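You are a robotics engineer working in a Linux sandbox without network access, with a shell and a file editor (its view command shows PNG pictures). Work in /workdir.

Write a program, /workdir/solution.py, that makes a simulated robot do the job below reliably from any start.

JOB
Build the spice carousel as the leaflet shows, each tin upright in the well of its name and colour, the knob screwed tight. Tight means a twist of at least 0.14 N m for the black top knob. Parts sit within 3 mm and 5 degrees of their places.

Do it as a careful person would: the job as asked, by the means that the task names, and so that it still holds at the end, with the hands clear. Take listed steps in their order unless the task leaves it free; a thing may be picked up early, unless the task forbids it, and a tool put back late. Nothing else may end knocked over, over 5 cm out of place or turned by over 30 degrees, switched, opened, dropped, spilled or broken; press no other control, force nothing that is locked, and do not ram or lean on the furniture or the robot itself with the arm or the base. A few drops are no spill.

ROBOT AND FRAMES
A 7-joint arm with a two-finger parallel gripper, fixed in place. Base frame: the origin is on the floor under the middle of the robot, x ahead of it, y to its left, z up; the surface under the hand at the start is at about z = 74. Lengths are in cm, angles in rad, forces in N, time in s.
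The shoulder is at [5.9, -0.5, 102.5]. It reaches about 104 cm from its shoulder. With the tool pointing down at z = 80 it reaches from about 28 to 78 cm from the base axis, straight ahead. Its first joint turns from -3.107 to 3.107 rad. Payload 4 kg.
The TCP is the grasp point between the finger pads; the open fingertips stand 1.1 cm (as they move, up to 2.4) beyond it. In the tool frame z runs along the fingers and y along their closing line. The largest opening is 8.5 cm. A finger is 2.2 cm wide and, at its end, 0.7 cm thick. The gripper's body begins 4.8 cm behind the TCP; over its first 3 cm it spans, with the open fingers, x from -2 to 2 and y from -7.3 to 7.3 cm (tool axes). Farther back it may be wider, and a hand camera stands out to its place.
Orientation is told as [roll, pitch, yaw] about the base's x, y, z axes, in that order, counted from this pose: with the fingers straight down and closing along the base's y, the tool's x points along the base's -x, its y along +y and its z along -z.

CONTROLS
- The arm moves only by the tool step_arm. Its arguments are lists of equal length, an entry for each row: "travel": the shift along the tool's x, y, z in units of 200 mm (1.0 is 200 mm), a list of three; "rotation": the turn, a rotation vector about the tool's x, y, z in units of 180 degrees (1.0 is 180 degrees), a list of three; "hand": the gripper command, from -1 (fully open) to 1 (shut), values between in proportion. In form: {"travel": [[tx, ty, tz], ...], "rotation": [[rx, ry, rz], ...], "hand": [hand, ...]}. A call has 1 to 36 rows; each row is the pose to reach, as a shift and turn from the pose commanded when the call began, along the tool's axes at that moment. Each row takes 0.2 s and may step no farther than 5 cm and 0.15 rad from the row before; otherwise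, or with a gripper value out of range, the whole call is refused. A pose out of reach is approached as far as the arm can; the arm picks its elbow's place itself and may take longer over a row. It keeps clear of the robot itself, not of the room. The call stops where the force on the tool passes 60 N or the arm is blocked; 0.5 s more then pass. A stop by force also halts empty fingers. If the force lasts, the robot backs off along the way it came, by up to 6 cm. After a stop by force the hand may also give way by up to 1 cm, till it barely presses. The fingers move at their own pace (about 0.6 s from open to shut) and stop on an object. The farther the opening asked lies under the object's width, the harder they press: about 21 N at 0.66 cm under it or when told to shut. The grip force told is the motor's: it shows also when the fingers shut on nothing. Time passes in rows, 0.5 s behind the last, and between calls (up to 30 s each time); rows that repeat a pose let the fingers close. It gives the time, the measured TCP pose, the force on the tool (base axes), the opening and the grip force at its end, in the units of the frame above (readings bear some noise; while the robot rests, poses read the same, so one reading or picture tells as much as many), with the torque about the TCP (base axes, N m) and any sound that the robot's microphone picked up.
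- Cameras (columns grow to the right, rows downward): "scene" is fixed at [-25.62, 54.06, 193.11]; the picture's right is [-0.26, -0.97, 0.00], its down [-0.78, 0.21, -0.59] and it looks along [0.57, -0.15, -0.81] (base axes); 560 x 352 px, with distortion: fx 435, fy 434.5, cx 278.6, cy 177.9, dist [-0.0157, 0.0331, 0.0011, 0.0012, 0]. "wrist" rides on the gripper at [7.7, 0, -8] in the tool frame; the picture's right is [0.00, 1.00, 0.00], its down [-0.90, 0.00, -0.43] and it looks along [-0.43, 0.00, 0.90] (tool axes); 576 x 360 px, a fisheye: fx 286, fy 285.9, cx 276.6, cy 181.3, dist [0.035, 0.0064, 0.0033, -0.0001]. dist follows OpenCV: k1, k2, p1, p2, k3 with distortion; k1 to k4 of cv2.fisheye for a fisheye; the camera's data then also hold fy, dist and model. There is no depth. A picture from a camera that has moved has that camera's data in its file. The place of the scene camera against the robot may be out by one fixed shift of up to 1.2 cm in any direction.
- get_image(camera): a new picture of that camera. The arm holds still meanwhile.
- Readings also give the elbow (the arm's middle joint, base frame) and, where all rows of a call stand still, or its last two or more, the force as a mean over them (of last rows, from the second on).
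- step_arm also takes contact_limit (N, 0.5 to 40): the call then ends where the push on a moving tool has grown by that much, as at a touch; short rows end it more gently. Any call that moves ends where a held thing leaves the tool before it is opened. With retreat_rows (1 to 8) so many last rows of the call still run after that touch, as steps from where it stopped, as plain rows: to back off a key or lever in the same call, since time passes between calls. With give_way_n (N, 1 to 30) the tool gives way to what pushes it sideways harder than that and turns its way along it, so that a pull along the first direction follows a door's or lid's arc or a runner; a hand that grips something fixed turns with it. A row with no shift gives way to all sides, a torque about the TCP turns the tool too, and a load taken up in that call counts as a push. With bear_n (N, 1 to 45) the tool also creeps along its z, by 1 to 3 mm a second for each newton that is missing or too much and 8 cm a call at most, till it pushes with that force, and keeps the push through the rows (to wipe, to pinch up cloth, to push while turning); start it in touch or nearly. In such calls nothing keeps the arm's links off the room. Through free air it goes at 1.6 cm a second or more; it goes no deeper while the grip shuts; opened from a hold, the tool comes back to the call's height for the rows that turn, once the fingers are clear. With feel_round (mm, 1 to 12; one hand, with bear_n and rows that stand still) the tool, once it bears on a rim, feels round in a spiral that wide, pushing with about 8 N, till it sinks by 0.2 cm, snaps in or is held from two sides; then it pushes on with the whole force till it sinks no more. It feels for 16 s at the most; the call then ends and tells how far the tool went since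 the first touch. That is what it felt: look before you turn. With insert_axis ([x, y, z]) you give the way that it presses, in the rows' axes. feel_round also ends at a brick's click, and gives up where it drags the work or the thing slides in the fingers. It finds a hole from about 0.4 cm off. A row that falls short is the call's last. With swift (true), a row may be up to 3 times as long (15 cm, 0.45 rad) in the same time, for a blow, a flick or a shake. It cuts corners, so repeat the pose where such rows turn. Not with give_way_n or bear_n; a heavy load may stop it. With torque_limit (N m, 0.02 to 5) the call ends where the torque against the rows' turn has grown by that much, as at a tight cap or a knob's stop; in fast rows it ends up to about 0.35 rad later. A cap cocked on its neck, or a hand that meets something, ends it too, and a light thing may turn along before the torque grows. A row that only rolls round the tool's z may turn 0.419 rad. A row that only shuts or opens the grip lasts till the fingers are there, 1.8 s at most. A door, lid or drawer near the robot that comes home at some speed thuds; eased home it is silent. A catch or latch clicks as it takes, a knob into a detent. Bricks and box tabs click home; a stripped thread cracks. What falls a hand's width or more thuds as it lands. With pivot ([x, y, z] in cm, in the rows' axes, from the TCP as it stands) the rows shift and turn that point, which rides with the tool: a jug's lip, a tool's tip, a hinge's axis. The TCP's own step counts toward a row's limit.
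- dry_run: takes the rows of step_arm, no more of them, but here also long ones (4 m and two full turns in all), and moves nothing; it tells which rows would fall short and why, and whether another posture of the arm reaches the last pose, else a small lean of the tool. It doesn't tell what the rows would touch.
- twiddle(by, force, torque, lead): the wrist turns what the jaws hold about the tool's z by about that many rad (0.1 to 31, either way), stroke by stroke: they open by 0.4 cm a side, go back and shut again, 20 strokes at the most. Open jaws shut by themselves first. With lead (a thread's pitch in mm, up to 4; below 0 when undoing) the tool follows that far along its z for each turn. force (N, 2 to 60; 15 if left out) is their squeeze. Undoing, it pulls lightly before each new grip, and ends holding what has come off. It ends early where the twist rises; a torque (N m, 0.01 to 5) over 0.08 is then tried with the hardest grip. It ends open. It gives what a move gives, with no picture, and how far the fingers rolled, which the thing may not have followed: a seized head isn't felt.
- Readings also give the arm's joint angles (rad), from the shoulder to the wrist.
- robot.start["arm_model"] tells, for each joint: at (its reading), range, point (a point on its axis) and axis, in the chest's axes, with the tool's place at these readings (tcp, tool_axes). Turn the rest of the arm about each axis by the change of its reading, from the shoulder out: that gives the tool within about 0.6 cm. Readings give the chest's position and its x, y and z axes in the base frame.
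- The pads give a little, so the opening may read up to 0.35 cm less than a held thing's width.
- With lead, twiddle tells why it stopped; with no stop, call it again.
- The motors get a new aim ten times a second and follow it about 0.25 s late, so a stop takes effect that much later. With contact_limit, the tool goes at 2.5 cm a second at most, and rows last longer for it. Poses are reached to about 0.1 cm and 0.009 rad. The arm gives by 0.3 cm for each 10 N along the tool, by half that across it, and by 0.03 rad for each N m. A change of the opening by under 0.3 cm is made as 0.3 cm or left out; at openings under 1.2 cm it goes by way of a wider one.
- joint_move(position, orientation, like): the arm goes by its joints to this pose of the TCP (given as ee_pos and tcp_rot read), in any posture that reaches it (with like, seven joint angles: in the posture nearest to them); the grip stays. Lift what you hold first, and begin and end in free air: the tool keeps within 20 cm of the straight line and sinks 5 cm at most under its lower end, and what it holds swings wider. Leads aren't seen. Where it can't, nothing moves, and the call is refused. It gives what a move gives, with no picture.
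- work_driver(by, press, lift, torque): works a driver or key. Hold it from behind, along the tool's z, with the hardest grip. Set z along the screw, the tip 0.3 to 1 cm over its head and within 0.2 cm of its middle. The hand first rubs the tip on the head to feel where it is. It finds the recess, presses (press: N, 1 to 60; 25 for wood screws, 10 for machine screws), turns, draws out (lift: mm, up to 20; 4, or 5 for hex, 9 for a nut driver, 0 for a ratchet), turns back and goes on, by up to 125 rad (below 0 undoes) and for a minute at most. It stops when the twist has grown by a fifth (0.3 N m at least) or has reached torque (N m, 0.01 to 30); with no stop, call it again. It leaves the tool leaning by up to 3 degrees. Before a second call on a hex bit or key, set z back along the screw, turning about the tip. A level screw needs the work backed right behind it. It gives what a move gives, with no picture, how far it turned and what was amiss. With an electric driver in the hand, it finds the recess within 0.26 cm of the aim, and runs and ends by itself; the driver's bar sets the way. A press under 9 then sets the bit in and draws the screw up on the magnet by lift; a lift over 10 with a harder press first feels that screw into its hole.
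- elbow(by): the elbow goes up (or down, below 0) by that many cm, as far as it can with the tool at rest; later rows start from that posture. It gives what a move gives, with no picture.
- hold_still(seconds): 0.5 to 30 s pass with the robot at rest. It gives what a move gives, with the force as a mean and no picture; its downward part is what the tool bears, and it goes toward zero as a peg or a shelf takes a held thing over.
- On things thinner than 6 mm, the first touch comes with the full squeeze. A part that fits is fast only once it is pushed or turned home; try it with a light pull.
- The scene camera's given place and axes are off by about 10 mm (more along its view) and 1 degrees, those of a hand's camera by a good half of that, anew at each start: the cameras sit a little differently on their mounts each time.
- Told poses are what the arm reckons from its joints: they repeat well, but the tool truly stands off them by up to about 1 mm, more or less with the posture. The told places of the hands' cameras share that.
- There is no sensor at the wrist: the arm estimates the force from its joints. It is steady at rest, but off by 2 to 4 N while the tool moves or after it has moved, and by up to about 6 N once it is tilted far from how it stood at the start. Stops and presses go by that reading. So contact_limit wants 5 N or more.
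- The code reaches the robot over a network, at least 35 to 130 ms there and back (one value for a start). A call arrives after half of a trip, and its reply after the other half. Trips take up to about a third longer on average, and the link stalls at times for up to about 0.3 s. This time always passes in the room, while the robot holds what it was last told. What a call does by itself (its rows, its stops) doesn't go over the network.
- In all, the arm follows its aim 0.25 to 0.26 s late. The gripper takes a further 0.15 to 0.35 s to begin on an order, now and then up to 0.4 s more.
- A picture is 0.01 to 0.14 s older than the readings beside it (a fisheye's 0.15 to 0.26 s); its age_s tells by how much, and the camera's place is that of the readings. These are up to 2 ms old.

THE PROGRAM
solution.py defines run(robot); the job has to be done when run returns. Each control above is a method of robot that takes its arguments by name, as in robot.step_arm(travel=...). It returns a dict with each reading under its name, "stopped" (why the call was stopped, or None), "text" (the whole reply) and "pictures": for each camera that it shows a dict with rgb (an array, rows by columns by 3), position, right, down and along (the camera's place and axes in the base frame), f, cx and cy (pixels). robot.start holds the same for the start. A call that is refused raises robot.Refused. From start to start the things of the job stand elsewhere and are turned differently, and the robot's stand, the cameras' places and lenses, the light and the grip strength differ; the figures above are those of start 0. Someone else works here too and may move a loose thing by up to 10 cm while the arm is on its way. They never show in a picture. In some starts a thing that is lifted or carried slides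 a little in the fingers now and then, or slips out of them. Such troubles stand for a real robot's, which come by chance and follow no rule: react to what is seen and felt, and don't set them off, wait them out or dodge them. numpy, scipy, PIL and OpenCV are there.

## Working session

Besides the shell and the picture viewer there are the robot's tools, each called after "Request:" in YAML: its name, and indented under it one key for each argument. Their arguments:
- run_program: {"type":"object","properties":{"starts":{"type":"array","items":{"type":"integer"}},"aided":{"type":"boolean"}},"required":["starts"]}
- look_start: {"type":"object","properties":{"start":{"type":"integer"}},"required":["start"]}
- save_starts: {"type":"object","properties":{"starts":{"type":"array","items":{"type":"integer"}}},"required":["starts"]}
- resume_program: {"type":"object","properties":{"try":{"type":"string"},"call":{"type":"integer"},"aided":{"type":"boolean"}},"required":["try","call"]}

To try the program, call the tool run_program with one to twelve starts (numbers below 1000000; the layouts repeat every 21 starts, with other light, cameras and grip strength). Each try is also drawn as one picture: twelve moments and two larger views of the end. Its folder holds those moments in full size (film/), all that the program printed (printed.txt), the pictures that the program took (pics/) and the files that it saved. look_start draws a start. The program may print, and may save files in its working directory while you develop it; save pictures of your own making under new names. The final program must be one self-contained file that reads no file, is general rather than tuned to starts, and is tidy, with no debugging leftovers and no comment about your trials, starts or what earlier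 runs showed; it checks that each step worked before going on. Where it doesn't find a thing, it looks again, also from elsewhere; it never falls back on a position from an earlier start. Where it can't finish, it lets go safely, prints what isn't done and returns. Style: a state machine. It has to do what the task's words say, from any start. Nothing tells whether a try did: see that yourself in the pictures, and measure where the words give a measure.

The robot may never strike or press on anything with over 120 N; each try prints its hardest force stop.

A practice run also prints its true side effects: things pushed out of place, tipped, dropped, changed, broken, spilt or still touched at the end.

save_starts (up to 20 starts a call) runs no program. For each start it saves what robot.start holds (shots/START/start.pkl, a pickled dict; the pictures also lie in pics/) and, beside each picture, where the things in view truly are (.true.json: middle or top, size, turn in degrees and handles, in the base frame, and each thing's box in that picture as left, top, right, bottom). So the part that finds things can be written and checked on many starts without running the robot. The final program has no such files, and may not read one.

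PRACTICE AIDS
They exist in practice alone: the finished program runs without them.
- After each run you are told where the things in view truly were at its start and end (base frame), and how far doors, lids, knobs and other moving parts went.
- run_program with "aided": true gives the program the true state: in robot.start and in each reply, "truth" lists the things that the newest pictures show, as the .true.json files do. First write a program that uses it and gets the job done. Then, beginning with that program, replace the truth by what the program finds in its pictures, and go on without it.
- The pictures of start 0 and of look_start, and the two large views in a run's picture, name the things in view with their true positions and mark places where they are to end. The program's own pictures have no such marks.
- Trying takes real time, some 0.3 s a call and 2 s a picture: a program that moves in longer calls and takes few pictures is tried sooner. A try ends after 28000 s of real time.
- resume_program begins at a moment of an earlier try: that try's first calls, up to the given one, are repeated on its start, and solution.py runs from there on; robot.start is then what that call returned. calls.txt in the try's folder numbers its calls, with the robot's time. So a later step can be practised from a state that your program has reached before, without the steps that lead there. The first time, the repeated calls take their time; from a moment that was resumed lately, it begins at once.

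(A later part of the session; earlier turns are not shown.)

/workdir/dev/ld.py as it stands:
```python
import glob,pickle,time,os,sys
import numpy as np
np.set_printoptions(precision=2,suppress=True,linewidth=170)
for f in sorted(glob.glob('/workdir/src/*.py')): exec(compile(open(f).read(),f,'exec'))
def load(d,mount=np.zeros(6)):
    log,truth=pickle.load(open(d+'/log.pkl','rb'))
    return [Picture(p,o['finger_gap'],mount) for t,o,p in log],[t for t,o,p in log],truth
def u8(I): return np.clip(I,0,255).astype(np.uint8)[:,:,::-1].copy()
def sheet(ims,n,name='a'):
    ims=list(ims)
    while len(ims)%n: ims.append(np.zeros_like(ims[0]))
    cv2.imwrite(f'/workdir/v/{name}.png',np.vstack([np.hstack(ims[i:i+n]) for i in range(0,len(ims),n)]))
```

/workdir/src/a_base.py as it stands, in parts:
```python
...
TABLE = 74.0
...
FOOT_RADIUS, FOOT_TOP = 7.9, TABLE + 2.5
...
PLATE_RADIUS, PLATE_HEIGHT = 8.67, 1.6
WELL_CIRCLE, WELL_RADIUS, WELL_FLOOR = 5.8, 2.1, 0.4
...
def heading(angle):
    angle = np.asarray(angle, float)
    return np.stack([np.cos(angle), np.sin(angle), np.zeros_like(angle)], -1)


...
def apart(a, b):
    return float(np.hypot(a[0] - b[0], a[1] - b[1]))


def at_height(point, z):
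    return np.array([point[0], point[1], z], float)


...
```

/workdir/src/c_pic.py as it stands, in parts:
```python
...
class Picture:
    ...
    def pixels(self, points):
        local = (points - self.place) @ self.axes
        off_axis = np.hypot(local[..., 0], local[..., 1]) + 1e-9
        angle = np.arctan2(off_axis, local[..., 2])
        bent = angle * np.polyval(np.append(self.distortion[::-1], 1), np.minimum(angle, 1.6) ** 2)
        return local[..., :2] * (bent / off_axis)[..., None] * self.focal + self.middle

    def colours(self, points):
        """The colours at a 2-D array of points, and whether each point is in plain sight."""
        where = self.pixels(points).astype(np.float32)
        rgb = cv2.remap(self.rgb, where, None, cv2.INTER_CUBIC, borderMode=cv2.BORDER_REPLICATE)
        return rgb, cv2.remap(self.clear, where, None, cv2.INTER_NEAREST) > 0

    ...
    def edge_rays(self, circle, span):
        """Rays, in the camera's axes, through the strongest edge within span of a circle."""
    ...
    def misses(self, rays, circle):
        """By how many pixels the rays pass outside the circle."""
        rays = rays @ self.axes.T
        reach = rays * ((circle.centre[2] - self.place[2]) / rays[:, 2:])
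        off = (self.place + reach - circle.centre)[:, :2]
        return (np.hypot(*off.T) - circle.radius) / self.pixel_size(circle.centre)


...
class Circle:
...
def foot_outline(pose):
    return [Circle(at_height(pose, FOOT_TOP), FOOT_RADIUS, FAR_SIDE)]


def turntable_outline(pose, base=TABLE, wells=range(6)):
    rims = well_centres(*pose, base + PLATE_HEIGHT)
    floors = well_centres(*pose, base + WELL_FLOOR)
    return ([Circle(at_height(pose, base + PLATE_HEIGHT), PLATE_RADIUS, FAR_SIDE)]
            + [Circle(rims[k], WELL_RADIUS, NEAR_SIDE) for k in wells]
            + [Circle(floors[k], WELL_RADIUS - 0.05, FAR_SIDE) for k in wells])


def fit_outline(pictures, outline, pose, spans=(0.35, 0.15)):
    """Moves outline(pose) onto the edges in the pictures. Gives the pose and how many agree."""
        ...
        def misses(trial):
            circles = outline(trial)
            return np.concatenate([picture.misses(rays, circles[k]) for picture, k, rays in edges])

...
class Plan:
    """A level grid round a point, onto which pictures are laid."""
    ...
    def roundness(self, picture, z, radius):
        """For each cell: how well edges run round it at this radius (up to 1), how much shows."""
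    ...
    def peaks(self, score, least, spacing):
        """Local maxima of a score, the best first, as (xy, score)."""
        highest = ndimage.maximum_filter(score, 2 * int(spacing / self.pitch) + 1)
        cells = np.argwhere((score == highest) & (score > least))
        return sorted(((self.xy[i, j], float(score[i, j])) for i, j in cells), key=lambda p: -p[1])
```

View /workdir/v/a.png

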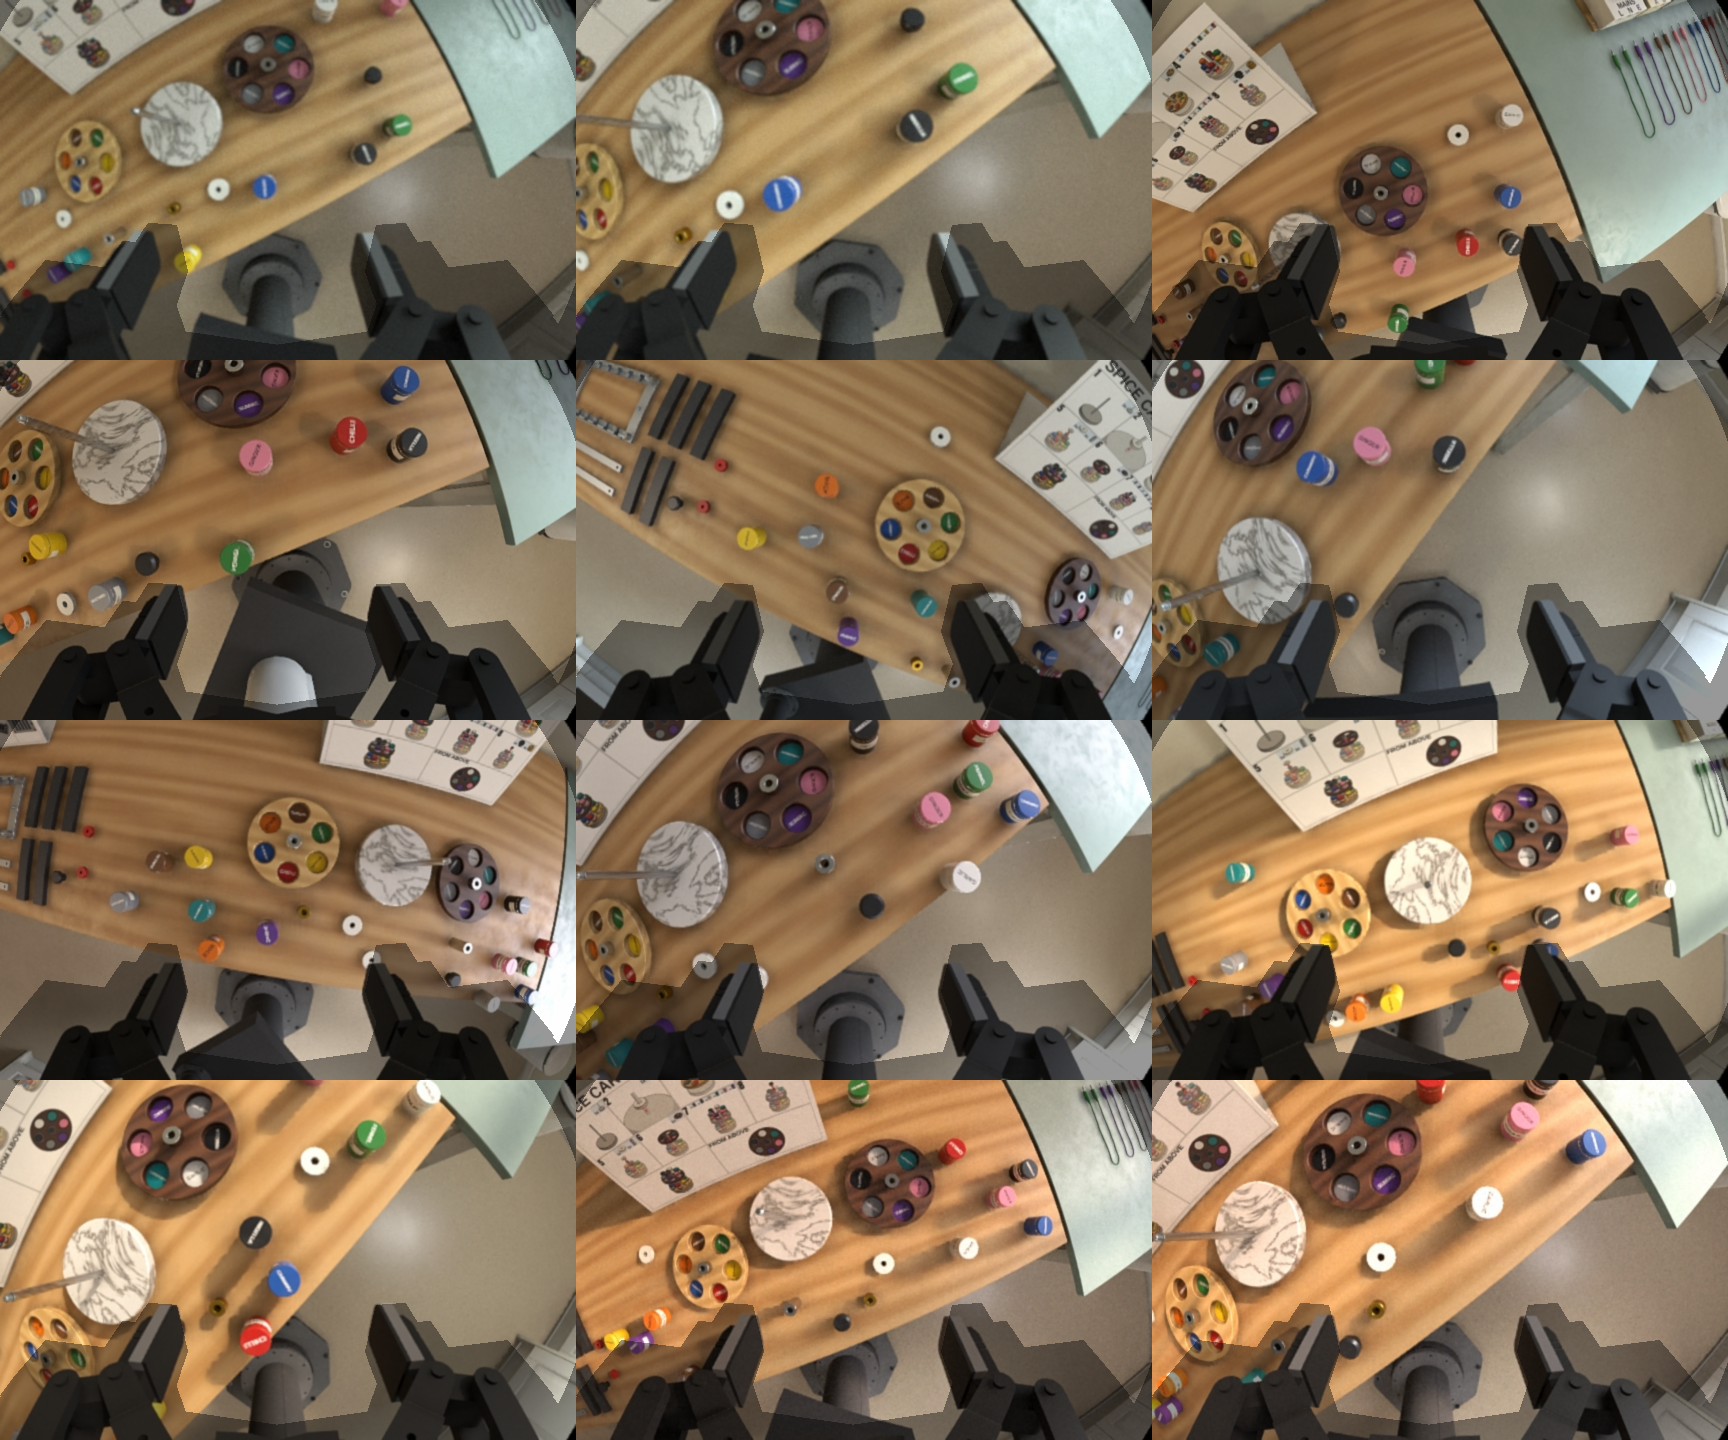

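```bash
cd /workdir; cat > src/d_find.py <<'EOF'
# ---------------------------------------------------------------- finding things


def patch(picture, centre, inner, outer):
    """The median colour of a level ring-shaped patch, or None if much of it is hidden."""
    outward = heading(np.linspace(0, 2 * np.pi, 24, endpoint=False))
    rgb, seen = picture.colours(centre + outward * np.linspace(inner, outer, 4)[:, None, None])
    return np.median(rgb[seen], axis=0) if seen.mean() > 0.6 else None


def tint(rgb):
    """Red and blue against green, and brightness, all as logarithms."""
    red, green, blue = np.moveaxis(np.log(np.maximum(rgb, 0) + 12), -1, 0)
    return np.stack([red - green, blue - green, (red + green + blue) / 3], -1)


def find_foot(picture, near, within):
    """The middle of the marble foot: the roundest pale grey disc of its size."""
    plan = Plan(near, within + 10, 0.2)
    score, _ = plan.roundness(picture, FOOT_TOP, FOOT_RADIUS)
    for xy, _ in plan.peaks(score, 0.6, 4):
        colour = patch(picture, at_height(xy, FOOT_TOP), 2, 7)
        if colour is not None and colour.min() > 0.62 * colour.max() and colour.max() > 70:
            return xy if apart(xy, near) < within else None
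    return None


def find_well_patterns(picture, near, within, base=TABLE):
    """Poses, the best first, at which six wells and a rim show. The spin is open to 60 degrees."""
    plan = Plan(near, within + 10, 0.15)
    wells, _ = plan.roundness(picture, base + 1.2, WELL_RADIUS - 0.1)
    wells = ndimage.maximum_filter(wells, 2)
    rim, _ = plan.roundness(picture, base + PLATE_HEIGHT, PLATE_RADIUS)
    spins = np.radians(np.arange(0, 60, 2))
    scores = np.array([sum(np.roll(wells, -np.round(step[:2] / plan.pitch).astype(int), (0, 1))
                           for step in well_centres(0, 0, spin, 0)) for spin in spins])
    best = (scores.max(0) + 2 * rim) / 8
    poses = []
    for xy, score in plan.peaks(best, 0.3, 8):
        i, j = np.round((xy - plan.xy[0, 0]) / plan.pitch).astype(int)
        if apart(xy, near) < within:
            poses.append((np.append(xy, spins[scores[:, i, j].argmax()]), score))
    return poses


def calibrate(pictures, foot, turntables):
    """The camera's mount, and the poses of foot and turntables, from views of different yaw."""
    def outlines(values):
        circles = foot_outline(values[6:8])
        for pose in values[12:].reshape(-1, 3):
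            circles += turntable_outline(pose)
        for k, circle in enumerate(circles):
            circle.radius += values[8 if k == 0 else 9 if circle.radius > 8 else
                                    10 if circle.side == NEAR_SIDE else 11]
        return circles

    def remount(values):
        for picture in pictures:
            picture.remount(values[:6])
        return values[:6] / [1, 1, 1, 0.02, 0.02, 0.02]

    values = np.concatenate([np.zeros(6), foot, np.zeros(4), *turntables])
    landmarks = []
    for picture in pictures:
        picture.remount(values[:6])
        sightings = [(6, FOOT_TOP, find_foot(picture, foot, 4))]
        for k, pose in enumerate(turntables):
            sightings += [(12 + 3 * k, TABLE + PLATE_HEIGHT, found)
                          for found, _ in find_well_patterns(picture, pose, 4)[:1]]
        landmarks += [(picture, k, z, picture.pixels(at_height(xy, z)))
                      for k, z, xy in sightings if xy is not None]

    def landmark_misses(trial):
        prior = remount(trial)
        return np.concatenate([prior, (trial - values)[6:] * 0.01] + [
            picture.pixels(at_height(trial[k:], z)) - pixel for picture, k, z, pixel in landmarks])

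    values = least_squares(landmark_misses, values, loss="soft_l1").x
    for span in (0.45, 0.25, 0.15):
        remount(values)
        edges = [(picture, k, picture.edge_rays(circle, span))
                 for picture in pictures for k, circle in enumerate(outlines(values))]

        def edge_misses(trial):
            prior, circles = remount(trial), outlines(trial)
            return np.concatenate([prior, trial[8:12] * 20] + [
                picture.misses(rays, circles[k]) for picture, k, rays in edges if len(rays)])

        fit = least_squares(edge_misses, values, loss="cauchy", f_scale=0.6, x_scale="jac",
                            max_nfev=12)
        values = fit.x
    remount(values)
    return values, float(np.median(np.abs(fit.fun))), len(fit.fun)


EOF
cat > /tmp/t.py <<'EOF'
exec(open('dev/ld.py').read())
np.set_printoptions(precision=3)
M={}
for d in sorted(glob.glob('runs/008_*')):
    P,tags,T=load(d); t=time.time()
    f=find_foot(P[2],P[2].place,20)
    W=find_well_patterns(P[2],f,32); print(d,f,T[0]['centre'],[(a.round(1),round(b,2)) for a,b in W])
    for S in (P[1:4],P):
        v,res,n=calibrate(S,f,[w for w,s in W[:2]]); print('  ',v[:3],v[3:6],v[6:8]-T[0]['centre'][:2],v[8:12],round(res,2),n,round(time.time()-t,1))
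    M[d]=v
    print('  per view',np.array([fit_outline([p],foot_outline,v[6:8])[0]-v[6:8] for p in P[:4]]).round(2).ravel())
pickle.dump(M,open('/tmp/M.pkl','wb'))
EOF
python3 /tmp/t.py
```

```text
runs/008_start0 [57.7  34.65] [58.1, 34.0, 84.3] [(array([45. , 54.3,  0.8]), 0.88), (array([72.6, 21.6,  0.8]), 0.81), (array([57.6, 35.6,  0.8]), 0.31)]
   [ 1.108  0.227 -0.101] [ 0.005 -0.004  0.002] [ 0.127 -0.121] [ 0.036  0.039 -0.014 -0.004] 0.33 1865 0.8
   [ 1.141  0.195 -0.106] [ 0.004 -0.004 -0.   ] [ 0.115 -0.133] [ 0.024  0.038 -0.042 -0.013] 0.36 6882 3.1
  per view [ 0.02 -0.    0.02 -0.02  0.04  0.01 -0.01  0.04]
runs/008_start1 [ 42.23 -24.07] [42.4, -23.9, 84.3] [(array([ 60.4, -14. ,   0.3]), 0.86), (array([ 29.8, -40.9,   0.2]), 0.83)]
   [ 0.088  0.354 -0.989] [ 0.005 -0.007 -0.004] [-0.178  0.078] [ 0.003  0.026 -0.009 -0.028] 0.21 2035 0.9
   [ 0.046  0.419 -0.967] [ 0.007 -0.006 -0.003] [-0.189  0.091] [-0.014  0.012 -0.005 -0.067] 0.25 6624 3.1
  per view [ 0.01 -0.13  0.01 -0.02  0.01 -0.01  0.01 -0.01]
runs/008_start3 [43.03 19.59] [43.3, 19.8, 84.3] [(array([35.4, 44.8,  0.8]), 0.9), (array([67.3, 16.9,  0.8]), 0.57), (array([42.9, 20.2,  1. ]), 0.31)]
   [-0.064 -0.15  -0.018] [ 0.005  0.002 -0.004] [-0.016 -0.08 ] [ 0.005 -0.007 -0.003 -0.046] 0.23 1908 0.7
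   [-0.006 -0.117 -0.003] [ 0.005  0.    -0.004] [-0.027 -0.099] [-0.016  0.011 -0.012 -0.041] 0.27 6559 2.8
  per view [-0.07  0.18  0.02  0.01  0.01  0.01  0.01  0.03]
runs/008_start4 [57.44 32.96] [58.2, 33.3, 84.3] [(array([43.3, 47.4,  0.8]), 0.79), (array([70.8, 19.8,  0.8]), 0.75)]
   [ 0.163 -0.345 -1.166] [ 0.014  0.002 -0.002] [ 0.071 -0.101] [ 0.008  0.029 -0.004 -0.022] 0.22 1954 0.8
   [ 0.201 -0.332 -1.172] [ 0.014  0.001 -0.002] [ 0.06  -0.107] [-0.007  0.026 -0.01  -0.018] 0.29 7292 3.0
  per view [-0.03  0.06  0.01 -0.01  0.02  0.01  0.01  0.02]
runs/008_start7 [53.76 22.58] [53.4, 22.3, 84.3] [(array([71.5,  9.8,  0.5]), 0.81), (array([39.8, 37.6,  0.5]), 0.75)]
   [ 0.101  0.422 -0.577] [0.    0.003 0.006] [ 0.051 -0.16 ] [ 0.011  0.022 -0.01  -0.034] 0.23 1927 0.7
   [ 0.1    0.434 -0.546] [0.    0.004 0.003] [ 0.049 -0.163] [-0.009  0.009 -0.01  -0.041] 0.3 6958 2.7
  per view [ 0.04  0.05  0.01 -0.04  0.02 -0.   -0.01  0.02]
runs/008_start9 [54.85 31.23] [55.2, 31.6, 84.3] [(array([40.3, 44.3,  0.8]), 0.72), (array([67.8, 16.4,  0.8]), 0.72)]
   [ 0.144 -0.059 -1.307] [ 0.008 -0.001 -0.001] [ 0.171 -0.189] [ 0.005  0.036 -0.005  0.001] 0.23 1909 0.8
   [ 0.241 -0.072 -1.271] [ 0.008 -0.002 -0.006] [ 0.164 -0.199] [-0.016  0.015 -0.002 -0.022] 0.28 7148 2.9
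  per view [ 0.07 -0.    0.   -0.01  0.03  0.01 -0.01  0.03]
```

```bash
cd /workdir; cat > /tmp/t.py <<'EOF'
exec(open('dev/ld.py').read())
M=pickle.load(open('/tmp/M.pkl','rb'))
def fused(P,pl,z,r):
    tot=0;wt=1e-4
    for p in P:
        s,c=pl.roundness(p,z,r); h=p.place[2]-z
        steep=h/np.sqrt(((pl.xy-p.place[:2])**2).sum(2)+h*h)
        w=(c>.9)*(steep*35/h)**2*steep**4*(steep>.6); tot=tot+s*w; wt=wt+w
    return tot/(wt+.1),wt
R={}
for d in sorted(glob.glob('runs/008_*')):
    v=M[d]; P,tags,T=load(d,v[:6]); t=time.time(); pl=Plan(v[6:8],62,.125); print(d)
    for kind,z,r in [('tin',5.5,1.97),('ring',1,2),('sleeve',5.7,1.2),('collar',2,1.2),('knob',2.9,1.58)]:
        s,w=fused(P,pl,TABLE+z,r)
        pk=[(a,b) for a,b in pl.peaks(s,.3,2) if min(apart(a,v[6:8]),apart(a,v[12:14]),apart(a,v[15:17]))>9]
        def nm(a):
            n=[t for t in T if apart(t['centre'],a)<1.5]; return n[0]['name'][:4] if n else '?%d,%d'%tuple(a)
        print(' ',kind,' '.join('%s:%.2f'%(nm(a),b) for a,b in pk[:16 if kind=='tin' else 5]))
        R[d,kind]=pk
    print(time.time()-t)
pickle.dump(R,open('/tmp/R.pkl','wb'))
EOF
python3 /tmp/t.py
```

```text
runs/008_start0
  tin cara:0.89 garl:0.85 ging:0.84 fenn:0.82 nige:0.82 card:0.82 suma:0.80 must:0.71 turm:0.71 mace:0.69 nutm:0.65 chil:0.61 ?48,24:0.39 ?68,56:0.37 ?13,38:0.36 ?22,25:0.33
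  ring ?48,23:0.94 whit:0.89 card:0.65 fenn:0.49 ?77,1:0.48
  sleeve ?32,41:0.73 ?5,68:0.54 ?82,42:0.52 ?0,71:0.44 garl:0.43
  collar ?41,30:0.66 ?4,69:0.58 ?10,76:0.56 card:0.44 ?77,1:0.43
  knob ?77,1:0.74 ?47,23:0.49 ?-2,72:0.49 ?5,68:0.43 card:0.41
14.08037805557251
runs/008_start1
  tin garl:0.90 cara:0.88 ging:0.88 nige:0.87 card:0.85 turm:0.83 chil:0.82 fenn:0.79 suma:0.78 must:0.78 mace:0.77 nutm:0.72 whit:0.42 ?19,-56:0.40 ?10,-17:0.33 ?98,14:0.33
  ring ?19,-56:0.93 whit:0.92 ?30,-10:0.60 nige:0.57 card:0.51
  sleeve ?69,6:0.80 ?78,26:0.45 ?86,18:0.45 ?53,0:0.44 ?11,-17:0.44
  collar ?54,0:0.73 ?80,27:0.63 ?86,21:0.52 ?30,-10:0.46 ?70,6:0.43
  knob ?30,-10:0.81 whit:0.45 ?10,-16:0.44 ?54,0:0.43 ?19,-55:0.40
13.458282709121704
runs/008_start3
  tin cara:0.86 card:0.84 ging:0.84 nige:0.81 chil:0.80 suma:0.79 turm:0.79 fenn:0.78 garl:0.78 mace:0.77 must:0.77 nutm:0.67 ?83,-1:0.49 ?42,59:0.45 ?5,67:0.38 ?-4,19:0.38
  ring ?83,-1:0.91 whit:0.84 chil:0.54 mace:0.50 ?37,6:0.48
  sleeve ?32,12:0.85 ?4,67:0.66 ?-7,64:0.56 ?0,61:0.52 ?78,31:0.43
  collar ?26,17:0.74 ?3,68:0.66 ?-9,66:0.58 ?-3,62:0.58 ?36,6:0.47
  knob ?37,6:0.77 ?3,68:0.56 ?-8,65:0.54 ?-1,61:0.42 ?82,-1:0.40
13.66624903678894
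runs/008_start4
  tin card:0.84 garl:0.84 nige:0.83 cara:0.83 ging:0.83 fenn:0.82 suma:0.81 chil:0.79 turm:0.79 mace:0.74 must:0.64 nutm:0.59 ?45,20:0.41 ?12,35:0.37 whit:0.36 ?68,53:0.34
  ring whit:0.95 ?44,19:0.93 card:0.57 chil:0.57 cara:0.57
  sleeve ?62,10:0.80 ?83,40:0.46 card:0.41 turm:0.41 suma:0.41
  collar ?38,35:0.70 ?10,75:0.58 ?4,69:0.57 ?57,3:0.44 ?44,20:0.44
  knob ?57,4:0.73 ?-1,72:0.52 whit:0.47 ?44,20:0.47 card:0.38
13.408558368682861
runs/008_start7
  tin nige:0.88 cara:0.87 card:0.85 garl:0.85 fenn:0.82 suma:0.81 turm:0.80 chil:0.79 ging:0.78 mace:0.76 must:0.74 nutm:0.52 ?19,27:0.42 ?7,26:0.42 ?77,29:0.38 ?62,44:0.38
  ring ?66,-9:0.91 whit:0.86 mace:0.60 ?44,11:0.56 turm:0.50
  sleeve ?16,37:0.76 ?9,64:0.58 ?78,28:0.49 ?-2,61:0.48 ?77,31:0.48
  collar ?47,5:0.68 ?44,11:0.60 ?6,65:0.57 ?0,59:0.57 ?17,37:0.54
  knob ?44,12:0.87 ?-5,62:0.54 ?7,65:0.43 ?66,-9:0.41 chil:0.41
13.352464199066162
runs/008_start9
  tin cara:0.86 garl:0.85 ging:0.85 nige:0.85 card:0.84 chil:0.81 suma:0.80 fenn:0.78 mace:0.77 turm:0.71 must:0.70 nutm:0.63 ?67,41:0.39 ?9,34:0.33 ?20,22:0.32 ?13,84:0.32
  ring ?53,11:0.93 whit:0.86 ?40,14:0.60 card:0.52 nige:0.51
  sleeve ?40,24:0.75 ?1,64:0.55 ?-3,67:0.48 ?68,39:0.46 ?9,72:0.42
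  collar ?46,11:0.70 ?6,72:0.55 ?0,66:0.54 ?39,14:0.49 nige:0.40
  knob ?40,15:0.76 ?53,12:0.40 ?0,65:0.40 fenn:0.38 ?-5,69:0.37
13.81224012374878
```

```bash
cd /workdir; ls -la . src dev runs; wc -l src/*.py
```

```text
.:
total 52
drwxr-xr-x  9 agent agent 4096 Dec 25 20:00 .
drwxr-xr-x 22 root  root  4096 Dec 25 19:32 ..
drwxr-xr-x  2 agent agent 4096 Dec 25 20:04 dev
drwxr-xr-x  2 agent agent 4096 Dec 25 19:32 pics
drwxr-xr-x 13 agent agent 4096 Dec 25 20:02 runs
drwxr-xr-x 23 agent agent 4096 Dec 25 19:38 shots
-rw-r--r--  1 agent agent 9569 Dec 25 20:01 solution.py
drwxr-xr-x  2 agent agent 4096 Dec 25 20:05 src
drwxr-xr-x  3 agent agent 4096 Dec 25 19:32 start0
drwxr-xr-x  2 agent agent 4096 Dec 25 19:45 v

dev:
total 40
drwxr-xr-x 2 agent agent 4096 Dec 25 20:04 .
drwxr-xr-x 9 agent agent 4096 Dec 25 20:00 ..
-rw-r--r-- 1 agent agent 3227 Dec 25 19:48 arm0.py
-rw-r--r-- 1 agent agent 3601 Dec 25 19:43 base.py
-rw-r--r-- 1 agent agent 1880 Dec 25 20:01 collect.py
-rw-r--r-- 1 agent agent 1295 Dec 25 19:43 exp1.py
-rw-r--r-- 1 agent agent 1157 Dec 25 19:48 exp2.py
-rw-r--r-- 1 agent agent 1366 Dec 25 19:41 kin.py
-rw-r--r-- 1 agent agent  647 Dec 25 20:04 ld.py
-rw-r--r-- 1 agent agent 1600 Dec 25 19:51 vis0.py

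runs:
total 52
drwxr-xr-x 13 agent agent 4096 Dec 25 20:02 .
drwxr-xr-x  9 agent agent 4096 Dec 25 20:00 ..
drwxr-xr-x  4 agent agent 4096 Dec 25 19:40 003_start0
drwxr-xr-x  4 agent agent 4096 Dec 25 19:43 004_start12
drwxr-xr-x  4 agent agent 4096 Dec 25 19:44 005_start12
drwxr-xr-x  4 agent agent 4096 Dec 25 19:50 006_start12
drwxr-xr-x  4 agent agent 4096 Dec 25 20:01 007_start1
drwxr-xr-x  4 agent agent 4096 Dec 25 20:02 008_start0
drwxr-xr-x  4 agent agent 4096 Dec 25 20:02 008_start1
drwxr-xr-x  4 agent agent 4096 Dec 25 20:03 008_start3
drwxr-xr-x  4 agent agent 4096 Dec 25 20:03 008_start4
drwxr-xr-x  4 agent agent 4096 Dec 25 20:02 008_start7
drwxr-xr-x  4 agent agent 4096 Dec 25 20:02 008_start9

src:
total 40
drwxr-xr-x 2 agent agent 4096 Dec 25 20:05 .
drwxr-xr-x 9 agent agent 4096 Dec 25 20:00 ..
-rw-r--r-- 1 agent agent 2465 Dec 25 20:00 a_base.py
-rw-r--r-- 1 agent agent 5224 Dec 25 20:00 b_arm.py
-rw-r--r-- 1 agent agent 8373 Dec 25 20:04 c_pic.py
-rw-r--r-- 1 agent agent 4386 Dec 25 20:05 d_find.py
   86 src/a_base.py
  120 src/b_arm.py
  176 src/c_pic.py
   95 src/d_find.py
  477 total
```

```bash
cd /workdir; cat src/a_base.py src/b_arm.py
```

```text
"""Builds the spice carousel in the leaflet's order. Lengths are in cm, angles in rad."""
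from dataclasses import dataclass, field

import cv2
import numpy as np
from scipy import ndimage
from scipy.optimize import least_squares, linear_sum_assignment
from scipy.spatial import Delaunay
from scipy.spatial.transform import Rotation

# ---------------------------------------------------------------- the kit

TABLE = 74.0
UP = np.array([0.0, 0.0, 1.0])
FOOT_RADIUS, FOOT_TOP = 7.9, TABLE + 2.5
POST_RADIUS, POST_TOP, BORE_RADIUS = 0.5, TABLE + 20.6, 0.53
PLATE_RADIUS, PLATE_HEIGHT = 8.67, 1.6
WELL_CIRCLE, WELL_RADIUS, WELL_FLOOR = 5.8, 2.1, 0.4
LEAFLET_WIDTH, LEAFLET_SETBACK, LEAFLET_HEIGHT = 42.5, 15.5, 26.5


@dataclass(frozen=True)
class Shape:
    radius: float       # of the cylinder that the fingers take
    height: float
    tips: float         # height of the fingertips over the part's base in a grasp
    contact: float      # height of the middle of the contact
    width: float        # largest radius


SHAPES = {
    "tin": Shape(2.0, 5.5, 3.4, 4.8, 2.0),
    "ring": Shape(2.0, 1.0, 0.15, 0.7, 2.0),
    "sleeve": Shape(1.2, 5.7, 3.3, 4.7, 1.2),
    "collar": Shape(1.2, 2.0, 0.4, 1.4, 1.2),
    "knob": Shape(1.6, 3.2, 1.5, 2.5, 1.6),
    "turntable": Shape(1.25, 3.6, 1.85, 2.9, PLATE_RADIUS),
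}

# The wells of each turntable, clockwise as seen from above.
WELLS = {
    "pale": ("caraway", "mace", "nutmeg", "fennel", "turmeric", "chilli"),
    "dark": ("mustard", "nigella", "garlic", "cardamom", "ginger", "sumac"),
}


class Trouble(Exception):
    """A step did not go as planned; the state machine decides what to try next."""


def wrap(angle):
    return (angle + np.pi) % (2 * np.pi) - np.pi


def heading(angle):
    angle = np.asarray(angle, float)
    return np.stack([np.cos(angle), np.sin(angle), np.zeros_like(angle)], -1)


def bearing(vector):
    return np.arctan2(vector[1], vector[0])


def apart(a, b):
    return float(np.hypot(a[0] - b[0], a[1] - b[1]))


def at_height(point, z):
    return np.array([point[0], point[1], z], float)


def about_z(angle):
    c, s = np.cos(angle), np.sin(angle)
    return np.array([[c, -s, 0], [s, c, 0], [0, 0, 1.0]])


def about_y(angle):
    c, s = np.cos(angle), np.sin(angle)
    return np.array([[c, 0, s], [0, 1.0, 0], [-s, 0, c]])


def turn_between(a, b):
    """Rotation vector, in the axes of a, that takes a to b."""
    return Rotation.from_matrix(a.T @ b).as_rotvec()


# ---------------------------------------------------------------- the arm

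AT_REST = np.diag([-1.0, 1.0, -1.0])
FULL_OPENING = 8.5
PAD_HALF_WIDTH = 1.1
CAMERA_PLACE = np.array([7.7, 0.0, -8.0])
CAMERA_TILT = np.radians(25.5)


def hand_axes(yaw, lean):
    """Tool axes with level jaws. The camera's side faces yaw; with lean over 0 it is on top."""
    return about_z(yaw) @ about_y(-lean) @ np.diag([1.0, -1.0, -1.0])


def fingertip(opening):
    """How far the fingertips stand beyond the TCP; the fingers swing on parallel links."""
    return np.sqrt(5.7 ** 2 - (opening / 2 - 0.5) ** 2) - 3.2


class Arm:
    """Readings, kinematics and plain moves."""

    def __init__(self, robot):
        self.robot = robot
        self.reading = robot.start
        self.command = -1.0
        model = robot.start["arm_model"]
        joints = np.array(model["point"]) + robot.start["chest position"]
        tcp = np.array(model["tcp"]) + robot.start["chest position"]
        self.shoulder = at_height(joints[0], joints[1, 2])
        self.upper_arm = np.linalg.norm(joints[3] - joints[1])
        self.forearm = np.linalg.norm(joints[5] - joints[3])
        self.hand_length = np.linalg.norm(tcp - joints[5])
        self.limits = np.array(model["range"]) + [0.15, -0.15]

    @property
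    def position(self):
        return np.array(self.reading["ee_pos"], float)

    @property
    def axes(self):
        return Rotation.from_euler("xyz", self.reading["tcp_rot"]).as_matrix() @ AT_REST

    @property
    def opening(self):
        return self.reading["finger_gap"]

    @property
    def joints(self):
        return np.array(self.reading["joint angles"], float)

    def azimuth(self, point):
        return bearing(np.asarray(point)[:2] - self.shoulder[:2])

    def posture(self, position, axes):
        """Joint angles with the elbow upright, or None if they come near a limit."""
        a, b = self.upper_arm, self.forearm
        wrist = position - self.hand_length * axes[:, 2] - self.shoulder
        span = np.linalg.norm(wrist)
        bend = (span ** 2 - a * a - b * b) / (2 * a * b)
        if not -1 < bend < np.cos(0.3):
            return None
        q1, q4 = bearing(wrist), np.arccos(bend)
        q2 = np.arccos(wrist[2] / span) - np.arctan2(b * np.sin(q4), a + b * bend)
        rest = (about_z(q1) @ about_y(q2 + q4)).T @ axes @ np.diag([-1.0, -1.0, 1.0])
        q5, q6 = -bearing(rest[:2, 2]), np.arccos(np.clip(rest[2, 2], -1, 1))
        q7 = -np.arctan2(rest[2, 1], -rest[2, 0])
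        q = np.array([q1, q2, 0.0, q4, q5, q6, q7])
        within = np.all(q > self.limits[:, 0]) and np.all(q < self.limits[:, 1])
        return q if within and q6 > 0.25 and abs(q5) < 2.0 else None

    def pose_at(self, q):
        """TCP, tool axes and elbow at the given joint angles."""
        axes = about_z(q[0]) @ about_y(q[1])
        elbow = self.shoulder + self.upper_arm * axes[:, 2]
        axes = axes @ about_z(-q[2]) @ about_y(q[3])
        wrist = elbow + self.forearm * axes[:, 2]
        axes = axes @ about_z(-q[4]) @ about_y(q[5]) @ about_z(np.pi - q[6])
        return wrist + self.hand_length * axes[:, 2], axes, elbow

    def follow(self, poses, **options):
        """Runs through the poses as rows; tells whether the arm was stopped on the way."""
        origin, axes = self.position, self.axes
        self.reading = self.robot.step_arm(
            travel=[(axes.T @ (p - origin) / 20).tolist() for p, _ in poses],
            rotation=[(turn_between(axes, a) / np.pi).tolist() for _, a in poses],
            hand=[self.command] * len(poses), **options)
        return self.reading["stopped"]

    def glide(self, position, axes=None, step=3.0, **options):
        """A straight move; tells whether the arm was stopped on the way."""
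        origin, start = self.position, self.axes
        turn = np.zeros(3) if axes is None else turn_between(start, axes)
        rows = max(np.linalg.norm(position - origin) / step, np.linalg.norm(turn) / 0.12, 1)
        rows = min(int(np.ceil(rows)), 35)
        shares = list(np.arange(1, rows + 1) / rows) + [1.0]
        return self.follow([(origin + (position - origin) * share,
                             start @ Rotation.from_rotvec(turn * share).as_matrix())
                            for share in shares], **options)

    def settle(self, position, axes):
        """Takes out what is left between the measured pose and the one wanted."""
        for _ in range(3):
            if (np.linalg.norm(position - self.position) < 0.05
                    and np.linalg.norm(turn_between(self.axes, axes)) < 0.005):
                break
            self.glide(position, axes)

    def swing(self, position, axes):
        angles = Rotation.from_matrix(axes @ AT_REST.T).as_euler("xyz")
        self.reading = self.robot.joint_move(position=position.tolist(),
                                             orientation=angles.tolist(),
                                             like=self.posture(position, axes).tolist())
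        return self.reading["stopped"]

    def set_opening(self, opening):
        self.command = float(np.clip(1 - 2 * opening / FULL_OPENING, -1, 1))
        self.follow([(self.position, self.axes)] * 2)
```

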